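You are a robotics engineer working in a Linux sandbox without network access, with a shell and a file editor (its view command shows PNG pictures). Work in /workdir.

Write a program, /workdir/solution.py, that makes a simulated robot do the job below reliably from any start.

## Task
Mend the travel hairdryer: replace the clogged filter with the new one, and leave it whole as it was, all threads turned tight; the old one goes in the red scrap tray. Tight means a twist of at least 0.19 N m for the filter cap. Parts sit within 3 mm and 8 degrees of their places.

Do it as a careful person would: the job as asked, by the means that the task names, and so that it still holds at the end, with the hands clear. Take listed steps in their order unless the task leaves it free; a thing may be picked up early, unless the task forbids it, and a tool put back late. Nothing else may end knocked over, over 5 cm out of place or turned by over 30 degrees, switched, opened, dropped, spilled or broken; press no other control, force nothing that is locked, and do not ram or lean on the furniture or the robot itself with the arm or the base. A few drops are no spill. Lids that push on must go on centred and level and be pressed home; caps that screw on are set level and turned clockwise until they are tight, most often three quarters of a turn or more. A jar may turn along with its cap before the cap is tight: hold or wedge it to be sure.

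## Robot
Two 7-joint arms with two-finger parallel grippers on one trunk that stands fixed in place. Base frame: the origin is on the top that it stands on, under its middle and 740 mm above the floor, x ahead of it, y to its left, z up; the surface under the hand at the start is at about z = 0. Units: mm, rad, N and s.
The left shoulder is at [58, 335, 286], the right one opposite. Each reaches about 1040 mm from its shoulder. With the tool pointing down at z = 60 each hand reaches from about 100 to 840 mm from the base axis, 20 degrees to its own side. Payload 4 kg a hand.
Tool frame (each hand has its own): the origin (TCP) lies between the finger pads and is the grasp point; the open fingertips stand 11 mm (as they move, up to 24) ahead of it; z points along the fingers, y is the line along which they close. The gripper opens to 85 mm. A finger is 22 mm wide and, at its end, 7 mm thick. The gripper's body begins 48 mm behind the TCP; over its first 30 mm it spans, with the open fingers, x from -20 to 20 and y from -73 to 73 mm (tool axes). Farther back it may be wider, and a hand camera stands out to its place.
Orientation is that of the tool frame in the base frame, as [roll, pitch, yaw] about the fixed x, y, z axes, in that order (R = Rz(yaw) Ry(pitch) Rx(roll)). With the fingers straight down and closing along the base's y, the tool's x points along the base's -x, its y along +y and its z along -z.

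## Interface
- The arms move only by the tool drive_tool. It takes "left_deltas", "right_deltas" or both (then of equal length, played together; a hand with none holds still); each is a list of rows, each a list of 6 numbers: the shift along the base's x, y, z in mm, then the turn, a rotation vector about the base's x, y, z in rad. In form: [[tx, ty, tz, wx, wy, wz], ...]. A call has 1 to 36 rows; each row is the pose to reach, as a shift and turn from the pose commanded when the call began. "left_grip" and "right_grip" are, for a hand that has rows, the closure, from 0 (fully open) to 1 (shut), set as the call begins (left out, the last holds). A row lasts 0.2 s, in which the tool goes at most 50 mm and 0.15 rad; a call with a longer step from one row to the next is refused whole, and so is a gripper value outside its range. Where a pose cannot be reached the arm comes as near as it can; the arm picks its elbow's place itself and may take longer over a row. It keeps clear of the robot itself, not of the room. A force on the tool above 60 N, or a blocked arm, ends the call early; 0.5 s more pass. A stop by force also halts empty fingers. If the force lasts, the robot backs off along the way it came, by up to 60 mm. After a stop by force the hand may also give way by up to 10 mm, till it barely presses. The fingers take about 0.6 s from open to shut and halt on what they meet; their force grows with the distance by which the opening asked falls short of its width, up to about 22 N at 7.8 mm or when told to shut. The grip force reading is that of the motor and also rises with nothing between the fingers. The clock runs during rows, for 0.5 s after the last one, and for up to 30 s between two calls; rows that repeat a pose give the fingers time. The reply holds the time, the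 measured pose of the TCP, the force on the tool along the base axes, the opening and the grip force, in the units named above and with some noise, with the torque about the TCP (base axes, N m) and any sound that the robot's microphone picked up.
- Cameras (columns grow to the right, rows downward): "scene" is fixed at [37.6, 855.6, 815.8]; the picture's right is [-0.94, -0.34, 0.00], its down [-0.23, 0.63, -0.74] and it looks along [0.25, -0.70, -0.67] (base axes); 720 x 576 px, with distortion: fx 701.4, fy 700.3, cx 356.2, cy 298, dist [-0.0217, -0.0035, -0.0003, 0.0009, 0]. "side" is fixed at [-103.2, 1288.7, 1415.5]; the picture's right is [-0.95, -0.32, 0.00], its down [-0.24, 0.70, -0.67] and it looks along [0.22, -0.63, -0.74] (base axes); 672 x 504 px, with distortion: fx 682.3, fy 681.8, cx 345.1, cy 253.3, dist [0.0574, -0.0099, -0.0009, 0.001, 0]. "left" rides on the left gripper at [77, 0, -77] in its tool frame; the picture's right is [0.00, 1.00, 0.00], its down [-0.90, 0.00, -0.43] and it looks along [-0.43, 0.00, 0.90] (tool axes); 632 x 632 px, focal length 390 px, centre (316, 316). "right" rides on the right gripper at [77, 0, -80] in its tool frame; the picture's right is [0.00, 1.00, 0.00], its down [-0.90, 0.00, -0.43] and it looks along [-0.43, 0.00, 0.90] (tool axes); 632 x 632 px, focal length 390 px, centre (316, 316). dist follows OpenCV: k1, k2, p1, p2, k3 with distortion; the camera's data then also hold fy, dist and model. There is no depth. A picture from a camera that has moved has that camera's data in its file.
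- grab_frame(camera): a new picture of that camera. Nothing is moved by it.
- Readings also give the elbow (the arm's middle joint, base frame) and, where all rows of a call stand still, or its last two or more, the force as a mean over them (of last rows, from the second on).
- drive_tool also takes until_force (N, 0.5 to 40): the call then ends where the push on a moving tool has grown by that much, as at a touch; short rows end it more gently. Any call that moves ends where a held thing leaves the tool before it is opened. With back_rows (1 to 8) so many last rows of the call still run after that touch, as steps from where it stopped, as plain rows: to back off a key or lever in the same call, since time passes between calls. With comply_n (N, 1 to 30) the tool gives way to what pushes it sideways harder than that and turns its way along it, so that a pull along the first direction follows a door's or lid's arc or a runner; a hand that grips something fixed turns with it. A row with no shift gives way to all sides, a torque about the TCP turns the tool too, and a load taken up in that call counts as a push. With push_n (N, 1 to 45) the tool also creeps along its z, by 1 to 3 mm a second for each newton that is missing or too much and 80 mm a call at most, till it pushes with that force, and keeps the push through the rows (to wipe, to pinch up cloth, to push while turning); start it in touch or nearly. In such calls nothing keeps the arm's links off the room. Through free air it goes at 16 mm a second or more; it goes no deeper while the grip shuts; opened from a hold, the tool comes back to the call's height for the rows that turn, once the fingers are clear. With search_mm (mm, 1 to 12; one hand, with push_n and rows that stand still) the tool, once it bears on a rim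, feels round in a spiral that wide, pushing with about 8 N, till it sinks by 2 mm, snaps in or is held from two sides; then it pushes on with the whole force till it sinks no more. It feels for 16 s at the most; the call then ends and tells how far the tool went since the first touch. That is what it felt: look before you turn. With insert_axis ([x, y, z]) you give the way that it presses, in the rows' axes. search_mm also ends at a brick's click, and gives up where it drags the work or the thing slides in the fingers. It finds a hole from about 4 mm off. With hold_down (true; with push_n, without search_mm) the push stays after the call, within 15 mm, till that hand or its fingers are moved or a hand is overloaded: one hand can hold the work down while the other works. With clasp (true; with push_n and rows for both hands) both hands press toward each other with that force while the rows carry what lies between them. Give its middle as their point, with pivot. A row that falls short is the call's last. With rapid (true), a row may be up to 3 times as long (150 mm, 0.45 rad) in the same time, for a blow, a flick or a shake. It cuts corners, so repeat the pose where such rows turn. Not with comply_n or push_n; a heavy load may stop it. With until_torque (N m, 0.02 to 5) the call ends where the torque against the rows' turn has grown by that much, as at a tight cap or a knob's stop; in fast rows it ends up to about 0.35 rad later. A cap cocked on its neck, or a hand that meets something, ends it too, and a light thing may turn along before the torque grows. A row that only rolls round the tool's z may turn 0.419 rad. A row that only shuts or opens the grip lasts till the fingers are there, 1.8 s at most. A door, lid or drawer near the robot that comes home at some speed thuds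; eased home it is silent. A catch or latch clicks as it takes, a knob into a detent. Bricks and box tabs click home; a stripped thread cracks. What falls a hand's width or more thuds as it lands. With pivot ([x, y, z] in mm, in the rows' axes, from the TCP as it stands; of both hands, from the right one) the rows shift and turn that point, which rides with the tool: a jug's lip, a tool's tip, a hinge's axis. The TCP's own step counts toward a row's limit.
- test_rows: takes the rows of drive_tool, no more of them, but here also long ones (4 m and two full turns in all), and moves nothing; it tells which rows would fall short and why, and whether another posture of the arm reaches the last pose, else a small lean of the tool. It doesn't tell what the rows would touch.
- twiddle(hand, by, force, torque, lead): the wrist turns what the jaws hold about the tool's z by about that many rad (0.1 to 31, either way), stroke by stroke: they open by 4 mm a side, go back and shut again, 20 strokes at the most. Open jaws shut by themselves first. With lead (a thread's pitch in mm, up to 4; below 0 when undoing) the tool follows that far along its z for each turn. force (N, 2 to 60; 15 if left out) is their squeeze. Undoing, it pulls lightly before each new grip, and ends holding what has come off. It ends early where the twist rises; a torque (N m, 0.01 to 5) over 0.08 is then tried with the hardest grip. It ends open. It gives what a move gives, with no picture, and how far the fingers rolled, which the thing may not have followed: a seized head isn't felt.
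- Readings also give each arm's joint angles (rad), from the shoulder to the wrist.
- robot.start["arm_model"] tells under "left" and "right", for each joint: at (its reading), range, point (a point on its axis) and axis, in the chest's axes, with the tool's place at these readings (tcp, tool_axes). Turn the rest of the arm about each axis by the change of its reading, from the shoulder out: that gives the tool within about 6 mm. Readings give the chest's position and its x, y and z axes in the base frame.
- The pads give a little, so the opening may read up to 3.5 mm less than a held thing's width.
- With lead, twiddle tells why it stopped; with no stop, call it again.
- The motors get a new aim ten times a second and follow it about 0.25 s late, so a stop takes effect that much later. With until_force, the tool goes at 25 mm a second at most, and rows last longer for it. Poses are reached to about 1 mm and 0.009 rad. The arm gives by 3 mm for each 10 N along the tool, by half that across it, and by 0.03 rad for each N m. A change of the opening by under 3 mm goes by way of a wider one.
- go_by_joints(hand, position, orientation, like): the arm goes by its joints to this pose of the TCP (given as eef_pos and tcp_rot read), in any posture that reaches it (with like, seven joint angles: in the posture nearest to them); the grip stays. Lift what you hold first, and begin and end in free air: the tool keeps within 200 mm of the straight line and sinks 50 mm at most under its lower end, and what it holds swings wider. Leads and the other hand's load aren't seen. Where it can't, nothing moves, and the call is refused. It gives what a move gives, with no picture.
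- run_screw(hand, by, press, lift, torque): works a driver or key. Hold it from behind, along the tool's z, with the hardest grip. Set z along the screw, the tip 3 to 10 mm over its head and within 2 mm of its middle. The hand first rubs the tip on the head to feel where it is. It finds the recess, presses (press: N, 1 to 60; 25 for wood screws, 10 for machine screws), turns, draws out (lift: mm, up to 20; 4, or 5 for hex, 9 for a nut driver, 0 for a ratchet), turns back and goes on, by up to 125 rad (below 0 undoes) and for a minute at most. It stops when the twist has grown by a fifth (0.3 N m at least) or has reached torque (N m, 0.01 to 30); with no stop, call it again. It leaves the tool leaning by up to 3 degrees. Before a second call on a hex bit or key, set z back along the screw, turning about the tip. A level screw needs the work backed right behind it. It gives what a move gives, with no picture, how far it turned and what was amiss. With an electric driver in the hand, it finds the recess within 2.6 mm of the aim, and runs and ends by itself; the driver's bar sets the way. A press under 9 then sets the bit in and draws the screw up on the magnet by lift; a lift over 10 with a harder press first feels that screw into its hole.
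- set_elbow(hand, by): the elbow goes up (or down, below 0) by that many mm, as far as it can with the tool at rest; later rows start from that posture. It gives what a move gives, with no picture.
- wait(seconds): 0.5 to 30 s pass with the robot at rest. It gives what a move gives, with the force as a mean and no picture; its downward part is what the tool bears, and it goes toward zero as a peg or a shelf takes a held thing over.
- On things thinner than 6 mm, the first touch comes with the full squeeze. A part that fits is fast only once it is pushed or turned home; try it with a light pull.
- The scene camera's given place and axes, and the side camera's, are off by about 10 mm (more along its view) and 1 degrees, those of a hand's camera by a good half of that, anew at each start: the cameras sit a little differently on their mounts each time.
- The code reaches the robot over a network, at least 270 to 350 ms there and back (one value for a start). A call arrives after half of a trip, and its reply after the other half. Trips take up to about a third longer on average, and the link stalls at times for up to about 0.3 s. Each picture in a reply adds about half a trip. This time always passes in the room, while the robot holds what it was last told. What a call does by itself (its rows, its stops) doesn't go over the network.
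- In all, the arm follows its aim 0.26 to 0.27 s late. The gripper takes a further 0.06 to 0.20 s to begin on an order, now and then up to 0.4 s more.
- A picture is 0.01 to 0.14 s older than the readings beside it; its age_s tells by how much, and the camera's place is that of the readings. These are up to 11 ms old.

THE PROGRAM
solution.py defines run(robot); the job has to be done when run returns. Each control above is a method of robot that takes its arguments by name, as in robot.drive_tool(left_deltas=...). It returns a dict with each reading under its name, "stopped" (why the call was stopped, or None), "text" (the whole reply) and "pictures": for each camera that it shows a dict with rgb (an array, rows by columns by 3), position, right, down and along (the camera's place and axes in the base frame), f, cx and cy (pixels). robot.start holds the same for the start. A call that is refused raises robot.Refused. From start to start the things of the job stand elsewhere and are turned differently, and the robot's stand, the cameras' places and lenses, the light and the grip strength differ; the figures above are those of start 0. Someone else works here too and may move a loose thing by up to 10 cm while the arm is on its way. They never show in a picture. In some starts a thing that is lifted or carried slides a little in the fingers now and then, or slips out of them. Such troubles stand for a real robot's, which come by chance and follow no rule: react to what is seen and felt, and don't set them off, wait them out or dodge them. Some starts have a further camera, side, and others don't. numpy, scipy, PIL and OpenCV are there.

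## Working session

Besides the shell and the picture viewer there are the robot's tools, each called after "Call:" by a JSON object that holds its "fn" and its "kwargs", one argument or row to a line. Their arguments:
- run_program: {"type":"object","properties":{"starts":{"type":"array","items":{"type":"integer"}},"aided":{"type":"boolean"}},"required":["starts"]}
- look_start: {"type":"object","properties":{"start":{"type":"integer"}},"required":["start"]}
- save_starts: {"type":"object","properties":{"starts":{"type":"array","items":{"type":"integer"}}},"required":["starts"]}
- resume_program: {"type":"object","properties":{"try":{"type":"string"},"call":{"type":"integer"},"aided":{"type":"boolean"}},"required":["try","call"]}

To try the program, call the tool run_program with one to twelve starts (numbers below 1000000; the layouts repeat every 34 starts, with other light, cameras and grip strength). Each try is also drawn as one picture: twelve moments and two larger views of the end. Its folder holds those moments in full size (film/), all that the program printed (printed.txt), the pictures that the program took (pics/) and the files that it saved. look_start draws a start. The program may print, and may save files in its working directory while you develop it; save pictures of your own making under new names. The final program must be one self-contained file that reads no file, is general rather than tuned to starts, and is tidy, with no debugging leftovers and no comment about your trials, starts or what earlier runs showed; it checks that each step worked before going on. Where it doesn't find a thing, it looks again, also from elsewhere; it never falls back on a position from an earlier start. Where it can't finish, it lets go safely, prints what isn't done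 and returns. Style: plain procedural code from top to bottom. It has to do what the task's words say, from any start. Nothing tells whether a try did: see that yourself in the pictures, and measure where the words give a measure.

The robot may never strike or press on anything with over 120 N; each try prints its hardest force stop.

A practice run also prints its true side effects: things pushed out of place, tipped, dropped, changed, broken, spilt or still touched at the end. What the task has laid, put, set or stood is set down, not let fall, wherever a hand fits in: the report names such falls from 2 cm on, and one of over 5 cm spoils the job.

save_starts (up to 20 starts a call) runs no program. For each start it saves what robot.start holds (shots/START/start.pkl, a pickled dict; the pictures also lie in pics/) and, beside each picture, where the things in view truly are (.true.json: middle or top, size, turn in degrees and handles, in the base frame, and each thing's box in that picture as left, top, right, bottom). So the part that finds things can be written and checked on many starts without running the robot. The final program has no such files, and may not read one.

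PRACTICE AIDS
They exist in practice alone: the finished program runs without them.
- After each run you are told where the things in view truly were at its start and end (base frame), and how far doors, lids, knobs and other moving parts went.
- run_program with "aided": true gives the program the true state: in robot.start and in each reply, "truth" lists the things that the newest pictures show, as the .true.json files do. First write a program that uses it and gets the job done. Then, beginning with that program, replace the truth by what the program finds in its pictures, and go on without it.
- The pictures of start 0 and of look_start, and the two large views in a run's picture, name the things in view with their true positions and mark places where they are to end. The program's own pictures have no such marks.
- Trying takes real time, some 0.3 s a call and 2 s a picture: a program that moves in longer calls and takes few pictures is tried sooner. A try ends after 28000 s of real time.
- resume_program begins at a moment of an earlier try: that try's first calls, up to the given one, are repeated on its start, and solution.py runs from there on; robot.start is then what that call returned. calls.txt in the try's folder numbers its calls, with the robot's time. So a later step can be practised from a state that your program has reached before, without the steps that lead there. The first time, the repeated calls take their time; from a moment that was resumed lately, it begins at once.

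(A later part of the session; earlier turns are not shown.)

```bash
    """Yield ever more pictures: from over the hand's place, then from perches of both arms."""
    shots = []
    if hand:
        use(hand)
        rise(hand, LOOK_Z, None if job.held else 85)
        p = job.aim[hand][0]
        for turn in (-0.7, 0.7):
            shots.append(look(hand))
            drive(hand, route(hand, at_height(p, AIM_Z), frame(bearing(job.shoulder[hand], p) + turn)))
        shots.append(look(hand))
        yield shots
    for radius in (260.0, 480.0):
        for side in HANDS:
            use(side)
            for azimuth in (-45, 0, 45, 90):
                if drive(side, route(side, *perch(side, azimuth, radius))) or unwind(side):
                    shots.append(look(side))
            yield shots


def on_dryer(top):
    return top[2] > NECK_Z and apart(top, job.axis) < 30


def search(part):
    """Find a part that is not where it was: on the table, or fallen back on the dryer."""
    for shots in look_around(job.last_hand):
        group = find_round(shots, part, part.height)
        if group:
            job.place[part.name] = np.mean([seen.level for seen in group], axis=0)
            return
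        guess = at_height(job.axis, part.seat + part.height + 4)
        seen = max((measure(shot, part, guess, reach=20, rise=8) for shot in shots), key=lambda s: s.score)
        if resembles(seen, part, oval=0.15):
            job.place[part.name] = seen.level
            return
    raise Setback(f"the {part.name} is not to be seen")


def confirm(hand, part, reach, rise_by):
    """Look at a part where it was last known to be and return the middle of its top face."""
    guess = job.place.pop(part.name)
    seen = measure(look(hand), part, guess, reach, rise_by)
    if not resembles(seen, part, oval=0.15):
        job.sightings.pop(part.name + " at the start", None)
        raise Setback(f"the {part.name} is not where it was")
    job.place[part.name] = seen.top
    if hand != job.worker and part.name + " at the start" in job.sightings:
        job.sightings[part.name + " at the start"].append(seen)
        calibrate()
        eye, axes = camera(seen.shot)
        job.place[part.name] = eye + axes @ seen.in_camera
    if apart(job.place[part.name], guess) > 10:
        raise Setback(f"the {part.name} has moved")
    return job.place[part.name]


def confirm_tray(hand):
    known, job.tray = job.tray, find_tray([look(hand)], tolerance=60)
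    if job.tray and job.tray.misfit < 15:
        if apart(job.tray.middle, known.middle) > 7:
            raise Setback("the tray has moved")
    elif job.tray and apart(job.tray.middle, known.middle) < 25:
        job.tray = known
    else:
        job.tray = None
        raise Setback("the tray is not where it was")


# ---------------------------------------------------------------- handling parts

def pick_up(part):
    """Take the part, unless it is in a hand already; the cap is unscrewed if it is on the dryer."""
    if job.held:
        return job.held.hand
    if part.name not in job.place:
        search(part)
    top, opening = job.place[part.name], 2 * part.radius + 18

    def position_for(axes):
        return top - part.pinch * UP - axes @ PINCH

    if on_dryer(top):
        hand = job.worker
        use(hand)
        travel(hand, at_height(top, CARRY_Z), frame(job.yaw), opening)
    else:
        hand = hover(part, position_for, HANDS, LEANS, opening)
        if not hand:
            raise Setback(f"no hand gets at the {part.name}")
    job.last_hand, axes = hand, job.aim[hand][1]
    top = confirm(hand, part, reach=20, rise_by=12)
    move(hand, position_for(axes) + 40 * UP)
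    top = confirm(hand, part, reach=12, rise_by=6)
    grasp = position_for(axes)
    home_in(hand, grasp + (part.pinch + 10) * UP)
    touch(hand, grasp[2], step=4.0)
    if measured(hand)[0][2] > grasp[2] + 4:
        raise Setback(f"the fingers did not get down around the {part.name}")
    if part is CAP and on_dryer(top):
        job.axis = top
        if "come off" not in twiddle(hand, by=-16, lead=-3):
            raise Setback("the cap has not come off")
    else:
        set_opening(hand, 0)
    if not holds(hand, part):
        raise Setback(f"the fingers missed the {part.name}")
    del job.place[part.name]
    job.sightings.pop(part.name + " at the start", None)
    job.held = SimpleNamespace(part=part, hand=hand, top=axes.T @ (top - grasp), up=axes.T @ UP)
    move(hand, job.aim[hand][0] + 25 * UP, step=5.0)
    rise(hand, CARRY_Z)
    return hand


def resting_on(spot):
    """For given tool axes, where the TCP is when the held part touches down on the spot."""
    held = job.held

    def position_for(axes):
        up = axes @ held.up
        underside = spot + held.part.radius * np.hypot(up[0], up[1]) * UP
        return underside + held.part.height * up - axes @ held.top

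    return position_for


def release(top):
    hand, part = job.held.hand, job.held.part
    job.held, job.place[part.name] = None, top
    set_opening(hand, 2 * part.radius + 14)
    move(hand, job.aim[hand][0] + 40 * UP, step=15.0)
    rise(hand, CARRY_Z)


def set_down(spot):
    """Lower the held part on the spot and let go only once it bears on it."""
    hand, part = job.held.hand, job.held.part
    p = resting_on(spot)(job.aim[hand][1])
    move(hand, p + 36 * UP)
    if not touch(hand, p[2] - 12) or measured(hand)[0][2] > p[2] + 14:
        job.blocked += [spot] * (spot[2] == 0)
        raise Setback(f"the {part.name} did not come to rest where it should")
    release(spot + part.height * UP)


def set_aside():
    """Stand the held part on a free spot from which the working hand can take it straight."""
    hand, part = job.held.hand, job.held.part
    lean, tried = np.arcsin(-job.held.up[0]), []
    for spot in free_spots(part):
        pinch = spot + (part.height - part.pinch) * UP
        if (any(apart(spot, other) < 40 for other in tried)
                or not postures(part, lambda axes: pinch - axes @ PINCH, [job.worker], [0.0])
                or not postures(part, resting_on(spot), [hand], [lean])):
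            continue
        if hover(part, resting_on(spot), [hand], [lean]):
            return set_down(spot)
        tried.append(spot)
        if len(tried) == 4:
            break
    raise Setback(f"there is no free spot for the {part.name}")


def top_in_hand(shot):
    """Where the held part's top face is from the TCP; one that sits askew is put down again."""
    hand, part = job.held.hand, job.held.part
    p, axes = measured(hand)
    due = p + axes @ job.held.top
    seen = measure(shot, part, due, reach=10, rise=10)
    if seen.score < part.chance or seen.tilt > 0.06 or apart(seen.top, due) > 4 or not -7 < seen.top[2] - due[2] < 3.5:
        set_aside()
        raise Setback(f"the {part.name} has shifted in the fingers")
    return seen.top - p


def bring_over_neck(part, target):
    """Hold the part level just over the dryer, whose axis is taken from the target seen in it."""
    hand = pick_up(part)
    if hand != job.worker or abs(job.held.up[0]) > 0.05:
        set_aside()
        raise Setback(f"the {part.name} has to be taken again from straight above")
    travel(hand, at_height(job.axis - 15 * unit(job.yaw), AIM_Z), frame(job.yaw))
    shot = look(hand)
    offset = top_in_hand(shot)
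    seen = measure(shot, target, at_height(job.axis, target.seat + target.height), reach=12, rise=2)
    if not resembles(seen, target):
        raise Setback(f"the {target.name} is not to be seen in the dryer")
    job.axis = seen.level
    move(hand, at_height(job.axis, 166 + part.height) - offset)
    return top_in_hand(look(hand))


def lower_on_neck(part, offset, nudge=0.0):
    """Lower the held part on the dryer's axis until it touches; return the height of its underside."""
    hand = job.worker
    home_in(hand, at_height(job.axis + nudge, NECK_Z + 2 + part.height) - offset)
    if not touch(hand, part.seat - 6 + part.height - offset[2], step=1.5):
        raise Setback(f"the {part.name} met nothing in the dryer")
    return measured(hand)[0][2] + offset[2] - part.height


def check_seated(part):
    """Make sure that the part sits level at its full depth in the dryer."""
    due = at_height(job.axis, part.seat + part.height)
    seen = measure(look(job.worker), part, due + 4 * UP, reach=10, rise=8)
    if not resembles(seen, part, oval=0.15):
        del job.place[part.name]
        raise Setback(f"the {part.name} is not on the dryer")
    job.place[part.name] = seen.top
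    if abs(seen.top[2] - due[2]) > 2.2 or seen.tilt > 0.07:
        raise Setback(f"the {part.name} does not sit right")


# ---------------------------------------------------------------- the steps

def find_things():
    """Find dryer, new filter and tray, choose the working hand and calibrate the cameras."""
    job.place, job.mount = {}, {hand: np.zeros(6) for hand in HANDS}
    for shots in look_around():
        cap, new = find_round(shots, CAP, CAP.seat + CAP.height), find_round(shots, NEW, NEW.height)
        if cap and new and find_tray(shots, tolerance=30):
            break
    else:
        raise Setback("the dryer, the new filter or the tray is not to be seen")
    job.survey, job.sightings = shots, {"cap at the start": cap, "new filter at the start": new}
    job.axis = calibrate()["cap at the start"]
    job.handle = handle_yaw([seen.shot for seen in cap])
    hands = [hand for hand in HANDS if in_range(hand, job.axis, frame(0))]
    if not hands:
        raise Setback("the dryer is out of reach")
    hand = job.worker = job.last_hand = max(hands, key=lambda h: apart(job.shoulder[h], job.axis))

    outward, over = bearing(job.shoulder[hand], job.axis), at_height(job.axis, CARRY_Z)

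    def crowding(yaw):
        points = np.vstack([over + hand_points(85) @ frame(yaw + turn).T for turn in (-1.3, 0, 1.3)])
        return np.maximum(0, 25 - clearance(points, obstacles())).sum() + abs(yaw - outward)

    job.yaw = min(outward + np.linspace(-0.9, 0.9, 7), key=crowding)
    use(hand)
    close = []
    for turn, z in ((0.0, 280.0), (-1.3, 215.0), (1.3, 215.0), (0.3, 192.0)):
        drive(hand, route(hand, at_height(job.axis, z), frame(job.yaw + turn)), 85)
        seen = measure(look(hand), CAP, job.axis, reach=25, rise=14)
        if resembles(seen, CAP):
            close.append(seen)
        elif not close:
            break
    if len(close) < 3:
        raise Setback("the cap does not show from close by")
    cap += close
    places = calibrate()
    job.axis = job.place[CAP.name] = places["cap at the start"]
    job.place[NEW.name] = places["new filter at the start"]
    job.tray = find_tray(shots, tolerance=35)


def take_cap_off():
    pick_up(CAP)
    set_aside()
    job.place[OLD.name] = at_height(job.axis, OLD.seat + OLD.height)


def scrap_old_filter():
    if not job.tray:
        job.tray = next(filter(None, (find_tray(shots, 25) for shots in look_around(job.last_hand))), None)
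        if not job.tray:
            raise Setback("the tray is not to be seen")
    hand = pick_up(OLD)
    if not hover(OLD, resting_on(job.tray.middle), [hand], LEANS):
        raise Setback("the hand does not get into the tray")
    confirm_tray(hand)
    move(hand, resting_on(job.tray.middle)(job.aim[hand][1]) + 90 * UP)
    confirm_tray(hand)
    set_down(job.tray.middle)
    shot = look(hand)
    seen = measure(shot, OLD, job.place.pop(OLD.name), reach=35, rise=4)
    job.tray = find_tray([shot], tolerance=15) or job.tray
    if not resembles(seen, OLD):
        raise Setback("the clogged filter is not where it was set down")
    job.place[OLD.name] = seen.level
    offset = seen.level - job.tray.middle
    if abs(offset @ unit(job.tray.yaw)) > 40 or abs(offset @ unit(job.tray.yaw + np.pi / 2)) > 28:
        raise Setback("the clogged filter is not in the tray")


def fit_new_filter():
    offset = bring_over_neck(NEW, WELL)
    nudges = [0.0] + [r * unit(a) for r in (1.4, 2.6) for a in np.radians([0, 180, 60, 240, 120, 300])]
    for nudge in nudges:
        if lower_on_neck(NEW, offset, nudge) < NEW.seat + 2.5:
            release(at_height(job.axis, NEW.seat + NEW.height))
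            return check_seated(NEW)
        move(job.worker, job.aim[job.worker][0] + 10 * UP)
        offset = top_in_hand(look(job.worker))
    raise Setback("the new filter does not go in")


def screw_cap_on():
    offset = bring_over_neck(CAP, NEW)
    if lower_on_neck(CAP, offset) > NECK_Z + 3:
        raise Setback("the cap does not get down on the neck")
    job.held, job.place[CAP.name] = None, at_height(job.axis, CAP.seat + CAP.height)
    reason = twiddle(job.worker, by=18, lead=3, torque=TIGHT)
    set_opening(job.worker, 85)
    rise(job.worker, CARRY_Z)
    check_seated(CAP)
    if "torque asked for" not in reason:
        raise Setback("the cap has not become tight")


def insist(step, tries):
    """Run a step until it has worked, lifting the hands clear after each setback."""
    for attempt in range(tries):
        try:
            if attempt:
                for hand in HANDS:
                    if not job.held and job.reply[hand + "_gripper_width"] < 75:
                        set_opening(hand, job.reply[hand + "_gripper_width"] + 12)
                    rise(hand, CARRY_Z)
            step()
            return True
        except (Setback, job.robot.Refused) as why:
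            print("Setback:", why)
    return False


def clear_away():
    if job.held:
        set_aside()
    for hand in HANDS:
        rise(hand, LOOK_Z, 85)


def run(robot):
    start = robot.start
    chest, chest_axes = np.array(start["chest position"]), np.array(start["chest axes"]).T
    job.robot, job.reply, job.shoulder, job.sense = robot, start, {}, {}
    for hand in HANDS:
        points = np.array(start["arm_model"][hand]["point"]) @ chest_axes.T + chest
        job.shoulder[hand] = at_height(points[0], points[1][2])
        job.sense[hand] = np.sign(start["arm_model"][hand]["axis"][0][2])
    job.aim = {hand: measured(hand) for hand in HANDS}
    job.axis, job.tray, job.held, job.blocked = None, None, None, []

    steps = [("find the dryer, the new filter and the tray", find_things, 2),
             ("take the cap off", take_cap_off, 8),
             ("put the clogged filter in the tray", scrap_old_filter, 8),
             ("fit the new filter", fit_new_filter, 10),
             ("screw the cap on tight", screw_cap_on, 10)]
    while steps and insist(*steps[0][1:]):
        print("Done:", steps.pop(0)[0])
    insist(clear_away, 3)
    for what, _, _ in steps:
        print("Not done:", what)
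EOF
cat > devtail.py <<'EOF'


# ---- development logging (not part of the final program)
_run, _measure, _calibrate = run, measure, calibrate
np.set_printoptions(precision=1, suppress=True, linewidth=200)
import sys as _sys
def _who():
    f = _sys._getframe(2); names = []
    while f and len(names) < 3:
        if f.f_code.co_name not in ('drive', 'move', '<genexpr>', '<listcomp>'): names.append(f.f_code.co_name)
        f = f.f_back
    return '<'.join(names)
class _Logged:
    def __init__(s, r): s.r, s.start, s.Refused, s.n = r, r.start, r.Refused, 0
    def __getattr__(s, name):
        def call(**kw):
            s.n += 1
            r = getattr(s.r, name)(**kw)
            h = kw.get('hand') or kw.get('camera') or ('left' if 'left_deltas' in kw else 'right')
            if name == 'grab_frame': print(f"#{s.n} look {h} {_who()}")
            elif name == 'test_rows':
                if 'fall short' in r['text']: print(f"#{s.n} test", r['text'][r['text'].find('('):][:110])
            else:
                extra = [l[:170] for l in r['text'].split('\n') if not l.startswith(('left_', 'right_', 'chest', 't:', 'truth', 'stopped')) and 'allow a turn' not in l]
                print(f"#{s.n} {r['t']:.0f}s {name[:5]} {_who()} {h[0]} p{r[h+'_eef_pos']} r{np.round(r[h+'_tcp_rot'][1:],2).tolist()} w{r[h+'_gripper_width']} q{np.round(r[h+'_joint angles'],1).tolist()}", (r['stopped'] or '')[:90], extra or '')
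            return r
        return call
def measure(shot, part, guess, reach, rise):
    s = _measure(shot, part, guess, reach, rise)
    if rise: print(f"    {part.name}: level{s.level} top{s.top} score {s.score:.2f} tilt {np.degrees(s.tilt):.1f} tone {s.tone:.2f} contrast {s.contrast:.2f}")
    return s
def calibrate():
    p = _calibrate(); print('    calib', p, {h: np.r_[m[:3], np.degrees(m[3:])] for h, m in job.mount.items()}); return p
def run(robot):
    _run(_Logged(robot)); print('yaw', getattr(job, 'yaw', None), 'handle', getattr(job, 'handle', None), 'tray', job.tray)
EOF
cat > e8.py <<'EOF'
import prog as P, pickle, glob, numpy as np, time
from prog import *
np.set_printoptions(precision=1,suppress=True,linewidth=200)
load=lambda f: pickle.load(open(f,'rb'))
class Fake:
    def grab_frame(s,camera): return {'pictures':{camera:s.pic}}
job.robot=Fake()
def shot_of(f):
    pic,info=load(f); job.robot.pic=pic; return look(info['cam']),info['truth']
if __name__=='__main__':
  for run in sorted(glob.glob('runs/009_start*')):
    job.mount={h:np.zeros(6) for h in HANDS}; job.place={}; job.blocked=[]
    T={}; shots=[]
    for f in sorted(glob.glob(run+'/g*survey.pkl')): s,t=shot_of(f); shots.append(s); T.update(t)
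    T.update(load(glob.glob(run+'/g005*')[0])[1]['truth'])
    t0=time.time()
    cap,new=find_round(shots,CAP,166.5),find_round(shots,NEW,22.)
    job.sightings={'c':cap,'n':new}; pl=calibrate(); job.axis=pl['c']; job.handle=handle_yaw([s.shot for s in cap])
    job.tray=find_tray(shots,30); job.survey=shots; job.shoulder={'left':np.array([60,330,286.]),'right':np.array([60,-330,286.])}
    job.place={'new filter':pl['n']}
    job.worker='left' if job.axis[1]>450 else 'right'
    sp=[s for s in free_spots(CAP)[:150] if postures(CAP,lambda a:s+11.5*UP-a@PINCH,[job.worker],[0.0])][:1]
    txt=f"{run[9:]} cap {sum(s.score-.4 for s in cap):.2f} c{min(s.contrast for s in cap):.2f} {pl['c'][:2]-T['filter cap']['centre'][:2]} new {sum(s.score-.9 for s in new):.2f} {pl['n'][:2]-T['new filter']['centre'][:2]} h{np.degrees(job.handle):.0f} spot{sp[0][:2] if sp else None} {time.time()-t0:.0f}s tray {job.tray.misfit:.0f}{job.tray.middle[:2]-T['scrap tray']['top'][:2]}"
    job.mount=load(run+'/mount.pk')
    for f in sorted(glob.glob(run+'/g*tray*.pkl')):
        s,t=shot_of(f); r=find_tray([s],60); txt+=f" {r.misfit:.0f}{r.middle[:2]-t['scrap tray']['top'][:2]}" if r else ' -'
    print(txt)
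EOF
python3 e8.py
```

```text
start0 cap 1.19 c0.72 [-3.   1.5] new 2.71 [-3.7  1.5] h2 spot[ 90.  194.5] 8s tray 1[-2.2  4.2] 2[-0.5  1.1] 4[-0.9  0.9] 2[0. 1.]
start11 cap 1.31 c0.78 [ 2.5 -0.7] new 1.93 [ 5.8 -1.9] h4 spot[265.5 122.3] 8s tray 3[ 2.7 -4.6] 56[31.5 -6.7] 3[ 0.3 -1.3] 3[ 0.2 -1.1]
start15 cap 1.29 c0.72 [ 0.4 -3.3] new 4.19 [-1.1 -2.4] h0 spot[303.4 269.7] 5s tray 4[ 1.2 -2.5] 2[ 1.7 -0.3] 2[ 1.7 -1.1] 3[ 1.5 -0.5]
start2 cap 1.46 c0.73 [ 0.9 -1.5] new 1.93 [ 2.9 -1. ] h4 spot[ 83.9 191.5] 8s tray 2[ 1.6 -3.2] 2[-0.8 -0.9] 3[-1.  -0.4] 2[-0.6 -0.8]
start20 cap 0.80 c0.85 [2.3 2.5] new 2.99 [ 4.2 -0.7] h4 spot[105.3 195.5] 8s tray 3[7.1 2. ] 2[-0.2 -0.8] 1[-0.3 -0.3] 3[ 0.2 -0.5]
start22 cap 0.60 c0.88 [-1.8  1. ] new 3.22 [0.8 2.8] h2 spot[341.2 174. ] 8s tray 1[-0.3  2.4] 3[1.1 0.8] 2[0.4 0.2] 3[0.7 0.7]
start23 cap 0.76 c0.73 [-1.9 -0.5] new 1.85 [-3.7 -1.5] h0 spot[301.1 442.5] 5s tray 3[-1.3  3.8] 11[-5.1  0.7] 2[-1.6  0.4] 12[-5.8  0.9]
start26 cap 1.29 c0.70 [-1.7 -1.3] new 1.96 [-2.  -1.4] h2 spot[ 31.3 581.7] 5s tray 2[-2.9 -1.8] 2[-3.4 -1.4] 3[-3.  -1.1] 3[-2.9 -0.8]
start3 cap 0.87 c0.84 [-0.9 -2.7] new 2.99 [ 1.7 -3.4] h0 spot[302.1 460.3] 5s tray 2[-2.  -1.9] 39[-10.9  19.8] 38[-12.5  19.7] 5[-0.   0.7]
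start4 cap 1.26 c0.83 [ 0.2 -0.8] new 2.73 [-0.4 -0.5] h2 spot[273.2 102.2] 8s tray 3[ 0.1 -0.7] 2[ 0.3 -0.3] 2[ 0.4 -0.3] 3[0.6 0.6]
start6 cap 1.21 c0.75 [ 1.2 -0.6] new 4.10 [ 1.4 -0. ] h2 spot[324.2 322.4] 5s tray 3[ 1.  -1.3] 3[-0.2  0.1] 3[-0.2 -0.5] 3[-0.4 -0.3]
start9 cap 1.46 c0.71 [-0.2 -0.3] new 3.04 [-0.2  0.2] h4 spot[ 92.8 192.7] 7s tray 3[1.  1.3] 2[1.3 0.5] 2[0.5 0.2] 2[1.3 0.4]
```

```bash
cd /workdir && cat prog.py
```

```text
"""Replace the clogged filter of the travel hairdryer and screw its cap back on tight.

The hand cameras find the round parts by their concentric edges and are calibrated on the
cap.  Each step looks before it acts, checks its result and is tried again after a setback.
Lengths are in mm and angles in rad, in the base frame.
"""
from types import SimpleNamespace

import cv2
import numpy as np
from scipy.ndimage import map_coordinates
from scipy.optimize import least_squares, minimize
from scipy.spatial.transform import Rotation

HANDS = ("left", "right")
UP = np.array([0.0, 0.0, 1.0])
PINCH = np.array([0.0, 0.0, 15.0])  # where the fingertips bear on a part, in the tool frame
WRIST = 309.5  # from the TCP back to the wrist
CARRY_Z, AIM_Z, LOOK_Z, SURVEY_Z = 220.0, 260.0, 300.0, 400.0
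NECK_Z = 144.0  # top of the dryer's threaded neck
TRAY_FLOOR, TRAY_RIM, TRAY_SIZE = 4.0, 25.0, (108.0, 83.0)
LEANS = np.radians([0, 8, -8, 16, -16, 24, -24, 32, -32])
MOUNT_SPREAD = np.array([4.0, 4.0, 4.0, 0.01, 0.01, 0.01])
TIGHT = 0.35  # N m

# seat: height of the underside in the dryer; pinch: depth of the grasp under the top face;
# rings: radii of the edges on the top face; chance: the ring score that other things reach;
# tone: brightness of the face against the table; contrast: against the part's own rim.
CAP = SimpleNamespace(name="cap", radius=28.5, height=31.5, seat=135.0, pinch=20.0,
                      rings=(4.9, 8.35, 10.0, 12.85, 14.5, 17.35, 19.05, 21.7),
                      chance=0.4, tone=(0.0, 0.85), contrast=(0.6, 9.0))
NEW = SimpleNamespace(name="new filter", radius=19.0, height=22.0, seat=138.0, pinch=5.0,
                      rings=(16.3, 19.1), chance=0.9, tone=(0.6, 9.0), contrast=(0.66, 9.0))
OLD = SimpleNamespace(name="clogged filter", radius=19.0, height=22.0, seat=138.0, pinch=5.0,
                      rings=(16.3, 19.1), chance=0.9, tone=(0.2, 1.5), contrast=(0.0, 0.8))
WELL = SimpleNamespace(name="empty well", radius=19.0, height=0.0, seat=137.2,
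                       rings=(5.0, 6.2, 10.0, 11.2, 15.0, 16.2),
                       chance=0.9, tone=(0.0, 1.5), contrast=(0.0, 99.0))

job = SimpleNamespace()


class Setback(Exception):
    """Something is not as it should be; the step starts over."""


# ---------------------------------------------------------------- geometry

def unit(angle):
    return np.array([np.cos(angle), np.sin(angle), 0.0])


def wrap(angle):
    return (angle + np.pi) % (2 * np.pi) - np.pi


def apart(a, b):
    """Horizontal distance between two points."""
    return float(np.hypot(a[0] - b[0], a[1] - b[1]))


def bearing(origin, p):
    return np.arctan2(p[1] - origin[1], p[0] - origin[0])


def at_height(p, z):
    return np.array([p[0], p[1], z])


def frame(yaw, lean=0.0):
    """Tool axes with the fingers down, the camera toward yaw and the hand leaning that way."""
    return Rotation.from_euler("xyz", [np.pi, lean, yaw]).as_matrix()


def yaw_and_lean(axes):
    return np.arctan2(axes[1, 1], axes[0, 1]) + np.pi / 2, np.arcsin(-axes[2, 0])


# ---------------------------------------------------------------- pictures

def look(hand):
    pic = job.robot.grab_frame(camera=hand)["pictures"][hand]
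    return SimpleNamespace(
        hand=hand, rgb=pic["rgb"], eye=np.array(pic["position"], float), f=pic["f"],
        axes=np.column_stack([pic["right"], pic["down"], pic["along"]]),
        lens=np.array([[pic["f"], 0, pic["cx"]], [0, pic["f"], pic["cy"]], [0, 0, 1]]),
        tone=np.median(pic["rgb"][:370:4, ::4]))


def camera(shot, mount=None):
    """Place and axes of the camera, corrected for how it really sits on its mount."""
    mount = job.mount[shot.hand] if mount is None else mount
    return shot.eye + shot.axes @ mount[:3], shot.axes @ Rotation.from_rotvec(mount[3:]).as_matrix()


def flatten(shot, middle, half, res):
    """The picture as a map of the level plane through middle: columns along x, rows along y."""
    eye, axes = camera(shot)
    n = int(half / res)
    corner = middle - [n * res, n * res, 0]
    warp = shot.lens @ axes.T @ np.column_stack([[res, 0, 0], [0, res, 0], corner - eye])
    flags = cv2.INTER_CUBIC | cv2.WARP_INVERSE_MAP
    return np.float32(cv2.warpPerspective(shot.rgb, warp, (2 * n + 1, 2 * n + 1), flags=flags))


def footprint(shot, z):
    """Middle, half width and resolution of what the picture shows of the plane at z."""
    eye, axes = camera(shot)
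    ray = axes @ [0, -0.15, 1]
    res = (eye[2] - z) / shot.f
    return eye + ray * (z - eye[2]) / ray[2], 420 * res, res


def edge_field(flat):
    """Edges as complex numbers of twice their direction, evened out for local contrast."""
    smooth = cv2.GaussianBlur(np.sqrt(flat * 255), (0, 0), 1.0)
    slope = (cv2.Sobel(smooth, -1, 1, 0) + 1j * cv2.Sobel(smooth, -1, 0, 1)) / 8
    power = cv2.GaussianBlur((abs(slope) ** 2).mean(2), (0, 0), 4)
    return (slope ** 2).mean(2) / (power + 2.25)


def pixel_offsets(n):
    return np.arange(-n, n + 1) + 1j * np.arange(-n, n + 1)[:, None]


def ring_map(field, radii):
    """For each pixel, how well the edges around it follow circles of these radii."""
    offsets = pixel_offsets(int(max(radii)) + 4)
    weight = sum(np.exp(-0.5 * (abs(offsets) - r) ** 2) for r in radii)
    kernel = weight / weight.sum() * np.exp(2j * np.angle(offsets))
    return sum(cv2.filter2D(np.float32(f), -1, k, borderType=cv2.BORDER_CONSTANT)
               for f, k in ((field.real, kernel.real), (field.imag, kernel.imag)))


def measure(shot, part, guess, reach, rise):
    """Fit the part's top face within reach of guess, and within rise of its height.

    In the result, level is the face's middle if it is at the guessed height, and top is
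    that middle with the height taken from the apparent size.
    """
    eye, axes = camera(shot)
    ray = guess - eye
    res = 0.9 * np.linalg.norm(ray) / shot.f
    flat = flatten(shot, guess, reach + 1.3 * part.radius + 6 * res, res)
    field, radii = edge_field(flat), np.array(part.rings) / res
    n, k = len(flat) // 2, int(reach / res) + 1
    starts = []
    for scale in 1 - np.arange(-rise, rise + 0.1, 2.0) / ray[2]:
        scores = ring_map(field, radii * scale)[n - k:n + k + 1, n - k:n + k + 1]
        row, col = np.unravel_index(scores.argmax(), scores.shape)
        starts.append((scores.max(), [col - k, row - k, scale * radii[-1], scale * radii[-1]]))
    start = np.array(max(starts)[1])

    circles = np.concatenate([r / part.rings[-1] * np.exp(1j * np.arange(0, 2 * np.pi, 0.8 / r))
                              for r in part.rings])
    heading = np.exp(1j * bearing(eye, guess))
    normals = np.conj(circles * heading / abs(circles)) ** 2
    smooth = cv2.GaussianBlur(field.real, (0, 0), 0.7) + 1j * cv2.GaussianBlur(field.imag, (0, 0), 0.7)

    def misfit(v):
        z = complex(n + v[0], n + v[1]) + heading * (v[2] * circles.real + 1j * v[3] * circles.imag)
        return -(map_coordinates(smooth, [z.imag, z.real], order=1) * normals).real.mean()

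    play = np.array([2.5, 2.5, 0.15 * start[2], 0.08 * start[3]])
    options = dict(initial_simplex=np.vstack([start, start + 0.7 * np.eye(4)]), xatol=0.02, fatol=1e-3)
    fit = minimize(misfit, start, method="Nelder-Mead", options=options,
                   bounds=list(zip(start - play, start + play)))
    x, y, along, across = fit.x
    level = guess + [x * res, y * res, 0]
    top = eye + (level - eye) * radii[-1] / across
    r = abs(pixel_offsets(n) - complex(x, y)) * part.rings[-1] / across
    face, rim = np.median(flat[r < 14]), np.median(flat[abs(r - 17.7) < 0.5 + res / 2])
    oval = abs(along / across - 1)
    return SimpleNamespace(
        shot=shot, level=level, top=top, in_camera=axes.T @ (top - eye), score=-fit.fun, oval=oval,
        tilt=oval / max(apart(level, eye) / -ray[2], 0.3), tone=face / shot.tone, contrast=face / (rim + 1))


def resembles(seen, part, oval=0.08):
    return (seen.score > part.chance + 0.05 and seen.oval < oval
            and part.tone[0] <= seen.tone < part.tone[1]
            and part.contrast[0] <= seen.contrast < part.contrast[1])


def candidates(shot, part, z):
    """The places in one picture where the part may have its top face at height z."""
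    middle, half, res = footprint(shot, z)
    scores = ring_map(edge_field(flatten(shot, middle, half, res)), np.array(part.rings) / res)
    n, found = len(scores) // 2, []
    for _ in range(5):
        row, col = np.unravel_index(scores.argmax(), scores.shape)
        cv2.circle(scores, (int(col), int(row)), int(part.radius / res), 0, -1)
        seen = measure(shot, part, middle + [(col - n) * res, (row - n) * res, 0], reach=3, rise=0)
        if resembles(seen, part) and all(apart(seen.level, p) > 20 for p in job.place.values()):
            found.append(seen)
    return found


def find_round(shots, part, z):
    """The sightings of the part on which the pictures agree best; empty if there is doubt."""
    views = [candidates(shot, part, z) for shot in shots]
    best, evidence = [], 0.45
    for first in sum(views, []):
        near = ([s for s in view if apart(s.level, first.level) < 20] for view in views)
        group = [max(n, key=lambda s: s.score) for n in near if n]
        total = sum(s.score - part.chance for s in group)
        if total > evidence:
            best, evidence = group, total
    return best


def find_tray(shots, tolerance):
    """Middle and yaw of the red outline nearest to the tray in size, or None."""
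    best = None
    for shot in shots:
        middle, half, res = footprint(shot, 0.0)
        flats = [flatten(shot, at_height(middle, z), half, res) for z in (0.0, TRAY_RIM)]
        red = np.all([flat[..., 0] > 1.5 * flat[..., 1:].max(2) + 5 for flat in flats], axis=0)
        for outline in cv2.findContours(np.uint8(red), cv2.RETR_EXTERNAL, cv2.CHAIN_APPROX_SIMPLE)[0]:
            centre, size, turn = cv2.minAreaRect(outline)
            misfit = abs(np.sort(size)[::-1] * res - TRAY_SIZE).sum()
            if misfit < tolerance:
                tolerance = misfit
                best = SimpleNamespace(
                    middle=at_height(middle[:2] + (np.array(centre) - len(red) // 2) * res, TRAY_FLOOR),
                    yaw=np.radians(turn + 90 * (size[1] > size[0])), misfit=misfit)
    return best


def handle_yaw(shots):
    """Direction from the dryer's axis in which all pictures show its teal and black handle."""
    votes = 1.0
    for shot in shots:
        flat = flatten(shot, at_height(job.axis, 130.0), 150, 2.0)
        dark = np.float32((flat[..., 0] < 0.5 * shot.tone) & (flat.max(2) > 0))
        rays = cv2.warpPolar(dark, (75, 180), (75, 75), 75, cv2.INTER_LINEAR)[:, 20:70].mean(1)
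        votes = votes * (0.2 + np.mean([np.roll(rays, k) for k in range(-5, 6)], axis=0))
    return np.radians(2.0 * np.argmax(votes))


def bare_table(shots, middle, half, res):
    """Map of the radius of plain table that at least one picture shows around each point."""
    bare = 0.0
    for shot in shots:
        flat = cv2.GaussianBlur(flatten(shot, at_height(middle, 0.0), half, res), (0, 0), 1.0)
        smooth = cv2.morphologyEx(flat, cv2.MORPH_GRADIENT, np.ones((3, 3))).max(2) < 0.12 * shot.tone
        plain = smooth & (flat.min(2) > 0.45 * shot.tone) & (flat.max(2) < 1.5 * shot.tone)
        bare = np.maximum(bare, res * cv2.distanceTransform(np.uint8(plain), cv2.DIST_L2, 3))
    return bare


def calibrate():
    """Fit both camera mounts so that all sightings of each unmoved part agree; return the parts' places."""
    groups = list(job.sightings.values())
    guesses = np.array([group[0].level for group in groups])

    def errors(v):
        mounts = dict(zip(HANDS, v[:12].reshape(2, 6) * MOUNT_SPREAD))
        places = v[12:].reshape(-1, 3)
        out = [v[:12], (places[:, 2] - guesses[:, 2]) / 0.3]
        for place, group in zip(places, groups):
            for seen in group:
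                eye, axes = camera(seen.shot, mounts[seen.shot.hand])
                due = axes.T @ (place - eye)
                distance, by_size = np.linalg.norm(due), np.linalg.norm(seen.in_camera)
                out.append((due - seen.in_camera * distance / by_size) / (0.2 + 0.001 * distance))
                out.append([(distance - by_size) / (0.3 + (distance / 170) ** 4)])
        return np.concatenate(out)

    fit = least_squares(errors, np.r_[np.zeros(12), guesses.ravel()], loss="soft_l1", f_scale=2.0)
    job.mount = dict(zip(HANDS, fit.x[:12].reshape(2, 6) * MOUNT_SPREAD))
    return dict(zip(job.sightings, fit.x[12:].reshape(-1, 3)))


# ---------------------------------------------------------------- room for the hand

def hand_points(opening):
    """Points on the outside of fingers, gripper, wrist and camera, in the tool frame."""
    h = opening / 2
    fingers = [(x, y, z) for x in (-11, 0, 11) for y, z in ((h, 21), (h + 8, 21), (h + 10, 0), (h + 16, -15))]
    body = [(x, y, z) for x in (-20, 20) for y, z in ((h + 24, -30), (63 + h / 4, -48), (63 + h / 4, -78))]
    wrist = [(r * np.cos(a), r * np.sin(a), z) for a in np.arange(7) * np.pi / 6
             for r, z in ((30, -48), (40, -75), (42, -105), (45, -140), (46, -190), (46, -240))]
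    lens = [(x, 20, z) for x in (55, 80, 105) for z in (-65, -100)]
    bracket = [(x, y, z) for x in (45, 90) for y in (0, 45) for z in (-145, -175)]
    half = np.array(fingers + body + wrist + lens + bracket, float)
    return np.vstack([half, half * [1, -1, 1]])


def obstacles(skip=None):
    """What stands on the table, each as an upright wall: its two ends, half thickness and height."""
    axis, along = job.axis, unit(job.handle)
    walls = [(axis, axis, 33, 170), (axis, axis + 145 * along, 24, 146), (axis, axis + 85 * along, 48, 10)]
    walls += [(s, s, 62, 340) for s in job.shoulder.values()] + [(0 * UP, 0 * UP, 70, 200)]
    walls += [(p, p, 20, 30) for p in job.blocked]
    if job.tray:
        a, b = TRAY_SIZE[0] / 2 * unit(job.tray.yaw), TRAY_SIZE[1] / 2 * unit(job.tray.yaw + np.pi / 2)
        corners = job.tray.middle + np.array([a + b, a - b, -a - b, b - a])
        walls += [(corners[i], corners[i - 1], 2, TRAY_RIM) for i in range(4)]
    for part in (CAP, NEW, OLD):
        if part is not skip and part.name in job.place:
            top = job.place[part.name]
            walls.append((top, top, part.radius, top[2]))
    return walls


def clearance(points, walls):
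    """Distance of each point from the nearest wall, below zero inside it."""
    nearest = np.full(len(points), 1000.0)
    for a, b, thickness, height in walls:
        span, offset = (b - a)[:2], points[:, :2] - a[:2]
        share = np.clip(offset @ span / max(span @ span, 1e-9), 0, 1)
        beside = np.linalg.norm(offset - share[:, None] * span, axis=1) - thickness
        above = points[:, 2] - height
        outside = np.hypot(np.maximum(beside, 0), np.maximum(above, 0))
        nearest = np.minimum(nearest, outside + np.minimum(np.maximum(beside, above), 0))
    return nearest
< truncated lines 319-512 >
... until the robot tells a reason to stop, and return that reason."""
    for _ in range(3):
        job.reply = job.robot.twiddle(hand=hand, force=25, **options)
        job.aim[hand] = measured(hand)
        if job.reply["stopped"]:
            break
    return str(job.reply["stopped"])


# ---------------------------------------------------------------- looking for things

def look_around(hand=None):
    """Yield ever more pictures: from over the hand's place, then from perches of both arms."""
    shots = []
    if hand:
        use(hand)
        rise(hand, LOOK_Z, None if job.held else 85)
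        p = job.aim[hand][0]
        for turn in (-0.7, 0.7):
            shots.append(look(hand))
            drive(hand, route(hand, at_height(p, AIM_Z), frame(bearing(job.shoulder[hand], p) + turn)))
        shots.append(look(hand))
        yield shots
    for radius in (260.0, 480.0):
        for side in HANDS:
            use(side)
            for azimuth in (-45, 0, 45, 90):
                if drive(side, route(side, *perch(side, azimuth, radius))) or unwind(side):
                    shots.append(look(side))
            yield shots


def on_dryer(top):
    return top[2] > NECK_Z and apart(top, job.axis) < 30


def search(part):
    """Find a part that is not where it was: on the table, or fallen back on the dryer."""
    for shots in look_around(job.last_hand):
        group = find_round(shots, part, part.height)
        if group:
            job.place[part.name] = np.mean([seen.level for seen in group], axis=0)
            return
        guess = at_height(job.axis, part.seat + part.height + 4)
        seen = max((measure(shot, part, guess, reach=20, rise=8) for shot in shots), key=lambda s: s.score)
        if resembles(seen, part, oval=0.15):
            job.place[part.name] = seen.level
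            return
    raise Setback(f"the {part.name} is not to be seen")


def confirm(hand, part, reach, rise_by):
    """Look at a part where it was last known to be and return the middle of its top face."""
    guess = job.place.pop(part.name)
    seen = measure(look(hand), part, guess, reach, rise_by)
    if not resembles(seen, part, oval=0.15):
        job.sightings.pop(part.name + " at the start", None)
        raise Setback(f"the {part.name} is not where it was")
    job.place[part.name] = seen.top
    if hand != job.worker and part.name + " at the start" in job.sightings:
        job.sightings[part.name + " at the start"].append(seen)
        calibrate()
        eye, axes = camera(seen.shot)
        job.place[part.name] = eye + axes @ seen.in_camera
    if apart(job.place[part.name], guess) > 10:
        raise Setback(f"the {part.name} has moved")
    return job.place[part.name]


def confirm_tray(hand):
    known, job.tray = job.tray, find_tray([look(hand)], tolerance=60)
    if job.tray and job.tray.misfit < 15:
        if apart(job.tray.middle, known.middle) > 7:
            raise Setback("the tray has moved")
    elif job.tray and apart(job.tray.middle, known.middle) < 25:
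        job.tray = known
    else:
        job.tray = None
        raise Setback("the tray is not where it was")


# ---------------------------------------------------------------- handling parts

def pick_up(part):
    """Take the part, unless it is in a hand already; the cap is unscrewed if it is on the dryer."""
    if job.held:
        return job.held.hand
    if part.name not in job.place:
        search(part)
    top, opening = job.place[part.name], 2 * part.radius + 18

    def position_for(axes):
        return top - part.pinch * UP - axes @ PINCH

    if on_dryer(top):
        hand = job.worker
        use(hand)
        travel(hand, at_height(top, CARRY_Z), frame(job.yaw), opening)
    else:
        hand = hover(part, position_for, HANDS, LEANS, opening)
        if not hand:
            raise Setback(f"no hand gets at the {part.name}")
    job.last_hand, axes = hand, job.aim[hand][1]
    top = confirm(hand, part, reach=20, rise_by=12)
    move(hand, position_for(axes) + 40 * UP)
    top = confirm(hand, part, reach=12, rise_by=6)
    grasp = position_for(axes)
    home_in(hand, grasp + (part.pinch + 10) * UP)
    touch(hand, grasp[2], step=4.0)
    if measured(hand)[0][2] > grasp[2] + 4:
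        raise Setback(f"the fingers did not get down around the {part.name}")
    if part is CAP and on_dryer(top):
        job.axis = top
        if "come off" not in twiddle(hand, by=-16, lead=-3):
            raise Setback("the cap has not come off")
    else:
        set_opening(hand, 0)
    if not holds(hand, part):
        raise Setback(f"the fingers missed the {part.name}")
    del job.place[part.name]
    job.sightings.pop(part.name + " at the start", None)
    job.held = SimpleNamespace(part=part, hand=hand, top=axes.T @ (top - grasp), up=axes.T @ UP)
    move(hand, job.aim[hand][0] + 25 * UP, step=5.0)
    rise(hand, CARRY_Z)
    return hand


def resting_on(spot):
    """For given tool axes, where the TCP is when the held part touches down on the spot."""
    held = job.held

    def position_for(axes):
        up = axes @ held.up
        underside = spot + held.part.radius * np.hypot(up[0], up[1]) * UP
        return underside + held.part.height * up - axes @ held.top

    return position_for


def release(top):
    hand, part = job.held.hand, job.held.part
    job.held, job.place[part.name] = None, top
    set_opening(hand, 2 * part.radius + 14)
    move(hand, job.aim[hand][0] + 40 * UP, step=15.0)
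    rise(hand, CARRY_Z)


def set_down(spot):
    """Lower the held part on the spot and let go only once it bears on it."""
    hand, part = job.held.hand, job.held.part
    p = resting_on(spot)(job.aim[hand][1])
    move(hand, p + 36 * UP)
    if not touch(hand, p[2] - 12) or measured(hand)[0][2] > p[2] + 14:
        job.blocked += [spot] * (spot[2] == 0)
        raise Setback(f"the {part.name} did not come to rest where it should")
    release(spot + part.height * UP)


def set_aside():
    """Stand the held part on a free spot from which the working hand can take it straight."""
    hand, part = job.held.hand, job.held.part
    lean, tried = np.arcsin(-job.held.up[0]), []
    for spot in free_spots(part):
        pinch = spot + (part.height - part.pinch) * UP
        if (any(apart(spot, other) < 40 for other in tried)
                or not postures(part, lambda axes: pinch - axes @ PINCH, [job.worker], [0.0])
                or not postures(part, resting_on(spot), [hand], [lean])):
            continue
        if hover(part, resting_on(spot), [hand], [lean]):
            return set_down(spot)
        tried.append(spot)
        if len(tried) == 4:
            break
    raise Setback(f"there is no free spot for the {part.name}")


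def top_in_hand(shot):
    """Where the held part's top face is from the TCP; one that sits askew is put down again."""
    hand, part = job.held.hand, job.held.part
    p, axes = measured(hand)
    due = p + axes @ job.held.top
    seen = measure(shot, part, due, reach=10, rise=10)
    if seen.score < part.chance or seen.tilt > 0.06 or apart(seen.top, due) > 4 or not -7 < seen.top[2] - due[2] < 3.5:
        set_aside()
        raise Setback(f"the {part.name} has shifted in the fingers")
    return seen.top - p


def bring_over_neck(part, target):
    """Hold the part level just over the dryer, whose axis is taken from the target seen in it."""
    hand = pick_up(part)
    if hand != job.worker or abs(job.held.up[0]) > 0.05:
        set_aside()
        raise Setback(f"the {part.name} has to be taken again from straight above")
    travel(hand, at_height(job.axis - 15 * unit(job.yaw), AIM_Z), frame(job.yaw))
    shot = look(hand)
    offset = top_in_hand(shot)
    seen = measure(shot, target, at_height(job.axis, target.seat + target.height), reach=12, rise=2)
    if not resembles(seen, target):
        raise Setback(f"the {target.name} is not to be seen in the dryer")
    job.axis = seen.level
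    move(hand, at_height(job.axis, 166 + part.height) - offset)
    return top_in_hand(look(hand))


def lower_on_neck(part, offset, nudge=0.0):
    """Lower the held part on the dryer's axis until it touches; return the height of its underside."""
    hand = job.worker
    home_in(hand, at_height(job.axis + nudge, NECK_Z + 2 + part.height) - offset)
    if not touch(hand, part.seat - 6 + part.height - offset[2], step=1.5):
        raise Setback(f"the {part.name} met nothing in the dryer")
    return measured(hand)[0][2] + offset[2] - part.height


def check_seated(part):
    """Make sure that the part sits level at its full depth in the dryer."""
    due = at_height(job.axis, part.seat + part.height)
    seen = measure(look(job.worker), part, due + 4 * UP, reach=10, rise=8)
    if not resembles(seen, part, oval=0.15):
        del job.place[part.name]
        raise Setback(f"the {part.name} is not on the dryer")
    job.place[part.name] = seen.top
    if abs(seen.top[2] - due[2]) > 2.2 or seen.tilt > 0.07:
        raise Setback(f"the {part.name} does not sit right")


# ---------------------------------------------------------------- the steps

def find_things():
    """Find dryer, new filter and tray, choose the working hand and calibrate the cameras."""
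    job.place, job.mount = {}, {hand: np.zeros(6) for hand in HANDS}
    for shots in look_around():
        cap, new = find_round(shots, CAP, CAP.seat + CAP.height), find_round(shots, NEW, NEW.height)
        if cap and new and find_tray(shots, tolerance=30):
            break
    else:
        raise Setback("the dryer, the new filter or the tray is not to be seen")
    job.survey, job.sightings = shots, {"cap at the start": cap, "new filter at the start": new}
    job.axis = calibrate()["cap at the start"]
    job.handle = handle_yaw([seen.shot for seen in cap])
    hands = [hand for hand in HANDS if in_range(hand, job.axis, frame(0))]
    if not hands:
        raise Setback("the dryer is out of reach")
    hand = job.worker = job.last_hand = max(hands, key=lambda h: apart(job.shoulder[h], job.axis))

    outward, over = bearing(job.shoulder[hand], job.axis), at_height(job.axis, CARRY_Z)

    def crowding(yaw):
        points = np.vstack([over + hand_points(85) @ frame(yaw + turn).T for turn in (-1.3, 0, 1.3)])
        return np.maximum(0, 25 - clearance(points, obstacles())).sum() + abs(yaw - outward)

    job.yaw = min(outward + np.linspace(-0.9, 0.9, 7), key=crowding)
    use(hand)
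    close = []
    for turn, z in ((0.0, 280.0), (-1.3, 215.0), (1.3, 215.0), (0.3, 192.0)):
        drive(hand, route(hand, at_height(job.axis, z), frame(job.yaw + turn)), 85)
        seen = measure(look(hand), CAP, job.axis, reach=25, rise=14)
        if resembles(seen, CAP):
            close.append(seen)
        elif not close:
            break
    if len(close) < 3:
        raise Setback("the cap does not show from close by")
    cap += close
    places = calibrate()
    job.axis = job.place[CAP.name] = places["cap at the start"]
    job.place[NEW.name] = places["new filter at the start"]
    job.tray = find_tray(shots, tolerance=35)


def take_cap_off():
    pick_up(CAP)
    set_aside()
    job.place[OLD.name] = at_height(job.axis, OLD.seat + OLD.height)


def scrap_old_filter():
    if not job.tray:
        job.tray = next(filter(None, (find_tray(shots, 25) for shots in look_around(job.last_hand))), None)
        if not job.tray:
            raise Setback("the tray is not to be seen")
    hand = pick_up(OLD)
    if not hover(OLD, resting_on(job.tray.middle), [hand], LEANS):
        raise Setback("the hand does not get into the tray")
    confirm_tray(hand)
    move(hand, resting_on(job.tray.middle)(job.aim[hand][1]) + 90 * UP)
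    confirm_tray(hand)
    set_down(job.tray.middle)
    shot = look(hand)
    seen = measure(shot, OLD, job.place.pop(OLD.name), reach=35, rise=4)
    job.tray = find_tray([shot], tolerance=15) or job.tray
    if not resembles(seen, OLD):
        raise Setback("the clogged filter is not where it was set down")
    job.place[OLD.name] = seen.level
    offset = seen.level - job.tray.middle
    if abs(offset @ unit(job.tray.yaw)) > 40 or abs(offset @ unit(job.tray.yaw + np.pi / 2)) > 28:
        raise Setback("the clogged filter is not in the tray")


def fit_new_filter():
    offset = bring_over_neck(NEW, WELL)
    nudges = [0.0] + [r * unit(a) for r in (1.4, 2.6) for a in np.radians([0, 180, 60, 240, 120, 300])]
    for nudge in nudges:
        if lower_on_neck(NEW, offset, nudge) < NEW.seat + 2.5:
            release(at_height(job.axis, NEW.seat + NEW.height))
            return check_seated(NEW)
        move(job.worker, job.aim[job.worker][0] + 10 * UP)
        offset = top_in_hand(look(job.worker))
    raise Setback("the new filter does not go in")


def screw_cap_on():
    offset = bring_over_neck(CAP, NEW)
    if lower_on_neck(CAP, offset) > NECK_Z + 3:
        raise Setback("the cap does not get down on the neck")
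    job.held, job.place[CAP.name] = None, at_height(job.axis, CAP.seat + CAP.height)
    reason = twiddle(job.worker, by=18, lead=3, torque=TIGHT)
    set_opening(job.worker, 85)
    rise(job.worker, CARRY_Z)
    check_seated(CAP)
    if "torque asked for" not in reason:
        raise Setback("the cap has not become tight")


def insist(step, tries):
    """Run a step until it has worked, lifting the hands clear after each setback."""
    for attempt in range(tries):
        try:
            if attempt:
                for hand in HANDS:
                    if not job.held and job.reply[hand + "_gripper_width"] < 75:
                        set_opening(hand, job.reply[hand + "_gripper_width"] + 12)
                    rise(hand, CARRY_Z)
            step()
            return True
        except (Setback, job.robot.Refused) as why:
            print("Setback:", why)
    return False


def clear_away():
    if job.held:
        set_aside()
    for hand in HANDS:
        rise(hand, LOOK_Z, 85)


def run(robot):
    start = robot.start
    chest, chest_axes = np.array(start["chest position"]), np.array(start["chest axes"]).T
    job.robot, job.reply, job.shoulder, job.sense = robot, start, {}, {}
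    for hand in HANDS:
        points = np.array(start["arm_model"][hand]["point"]) @ chest_axes.T + chest
        job.shoulder[hand] = at_height(points[0], points[1][2])
        job.sense[hand] = np.sign(start["arm_model"][hand]["axis"][0][2])
    job.aim = {hand: measured(hand) for hand in HANDS}
    job.axis, job.tray, job.held, job.blocked = None, None, None, []

    steps = [("find the dryer, the new filter and the tray", find_things, 2),
             ("take the cap off", take_cap_off, 8),
             ("put the clogged filter in the tray", scrap_old_filter, 8),
             ("fit the new filter", fit_new_filter, 10),
             ("screw the cap on tight", screw_cap_on, 10)]
    while steps and insist(*steps[0][1:]):
        print("Done:", steps.pop(0)[0])
    insist(clear_away, 3)
    for what, _, _ in steps:
        print("Not done:", what)
```

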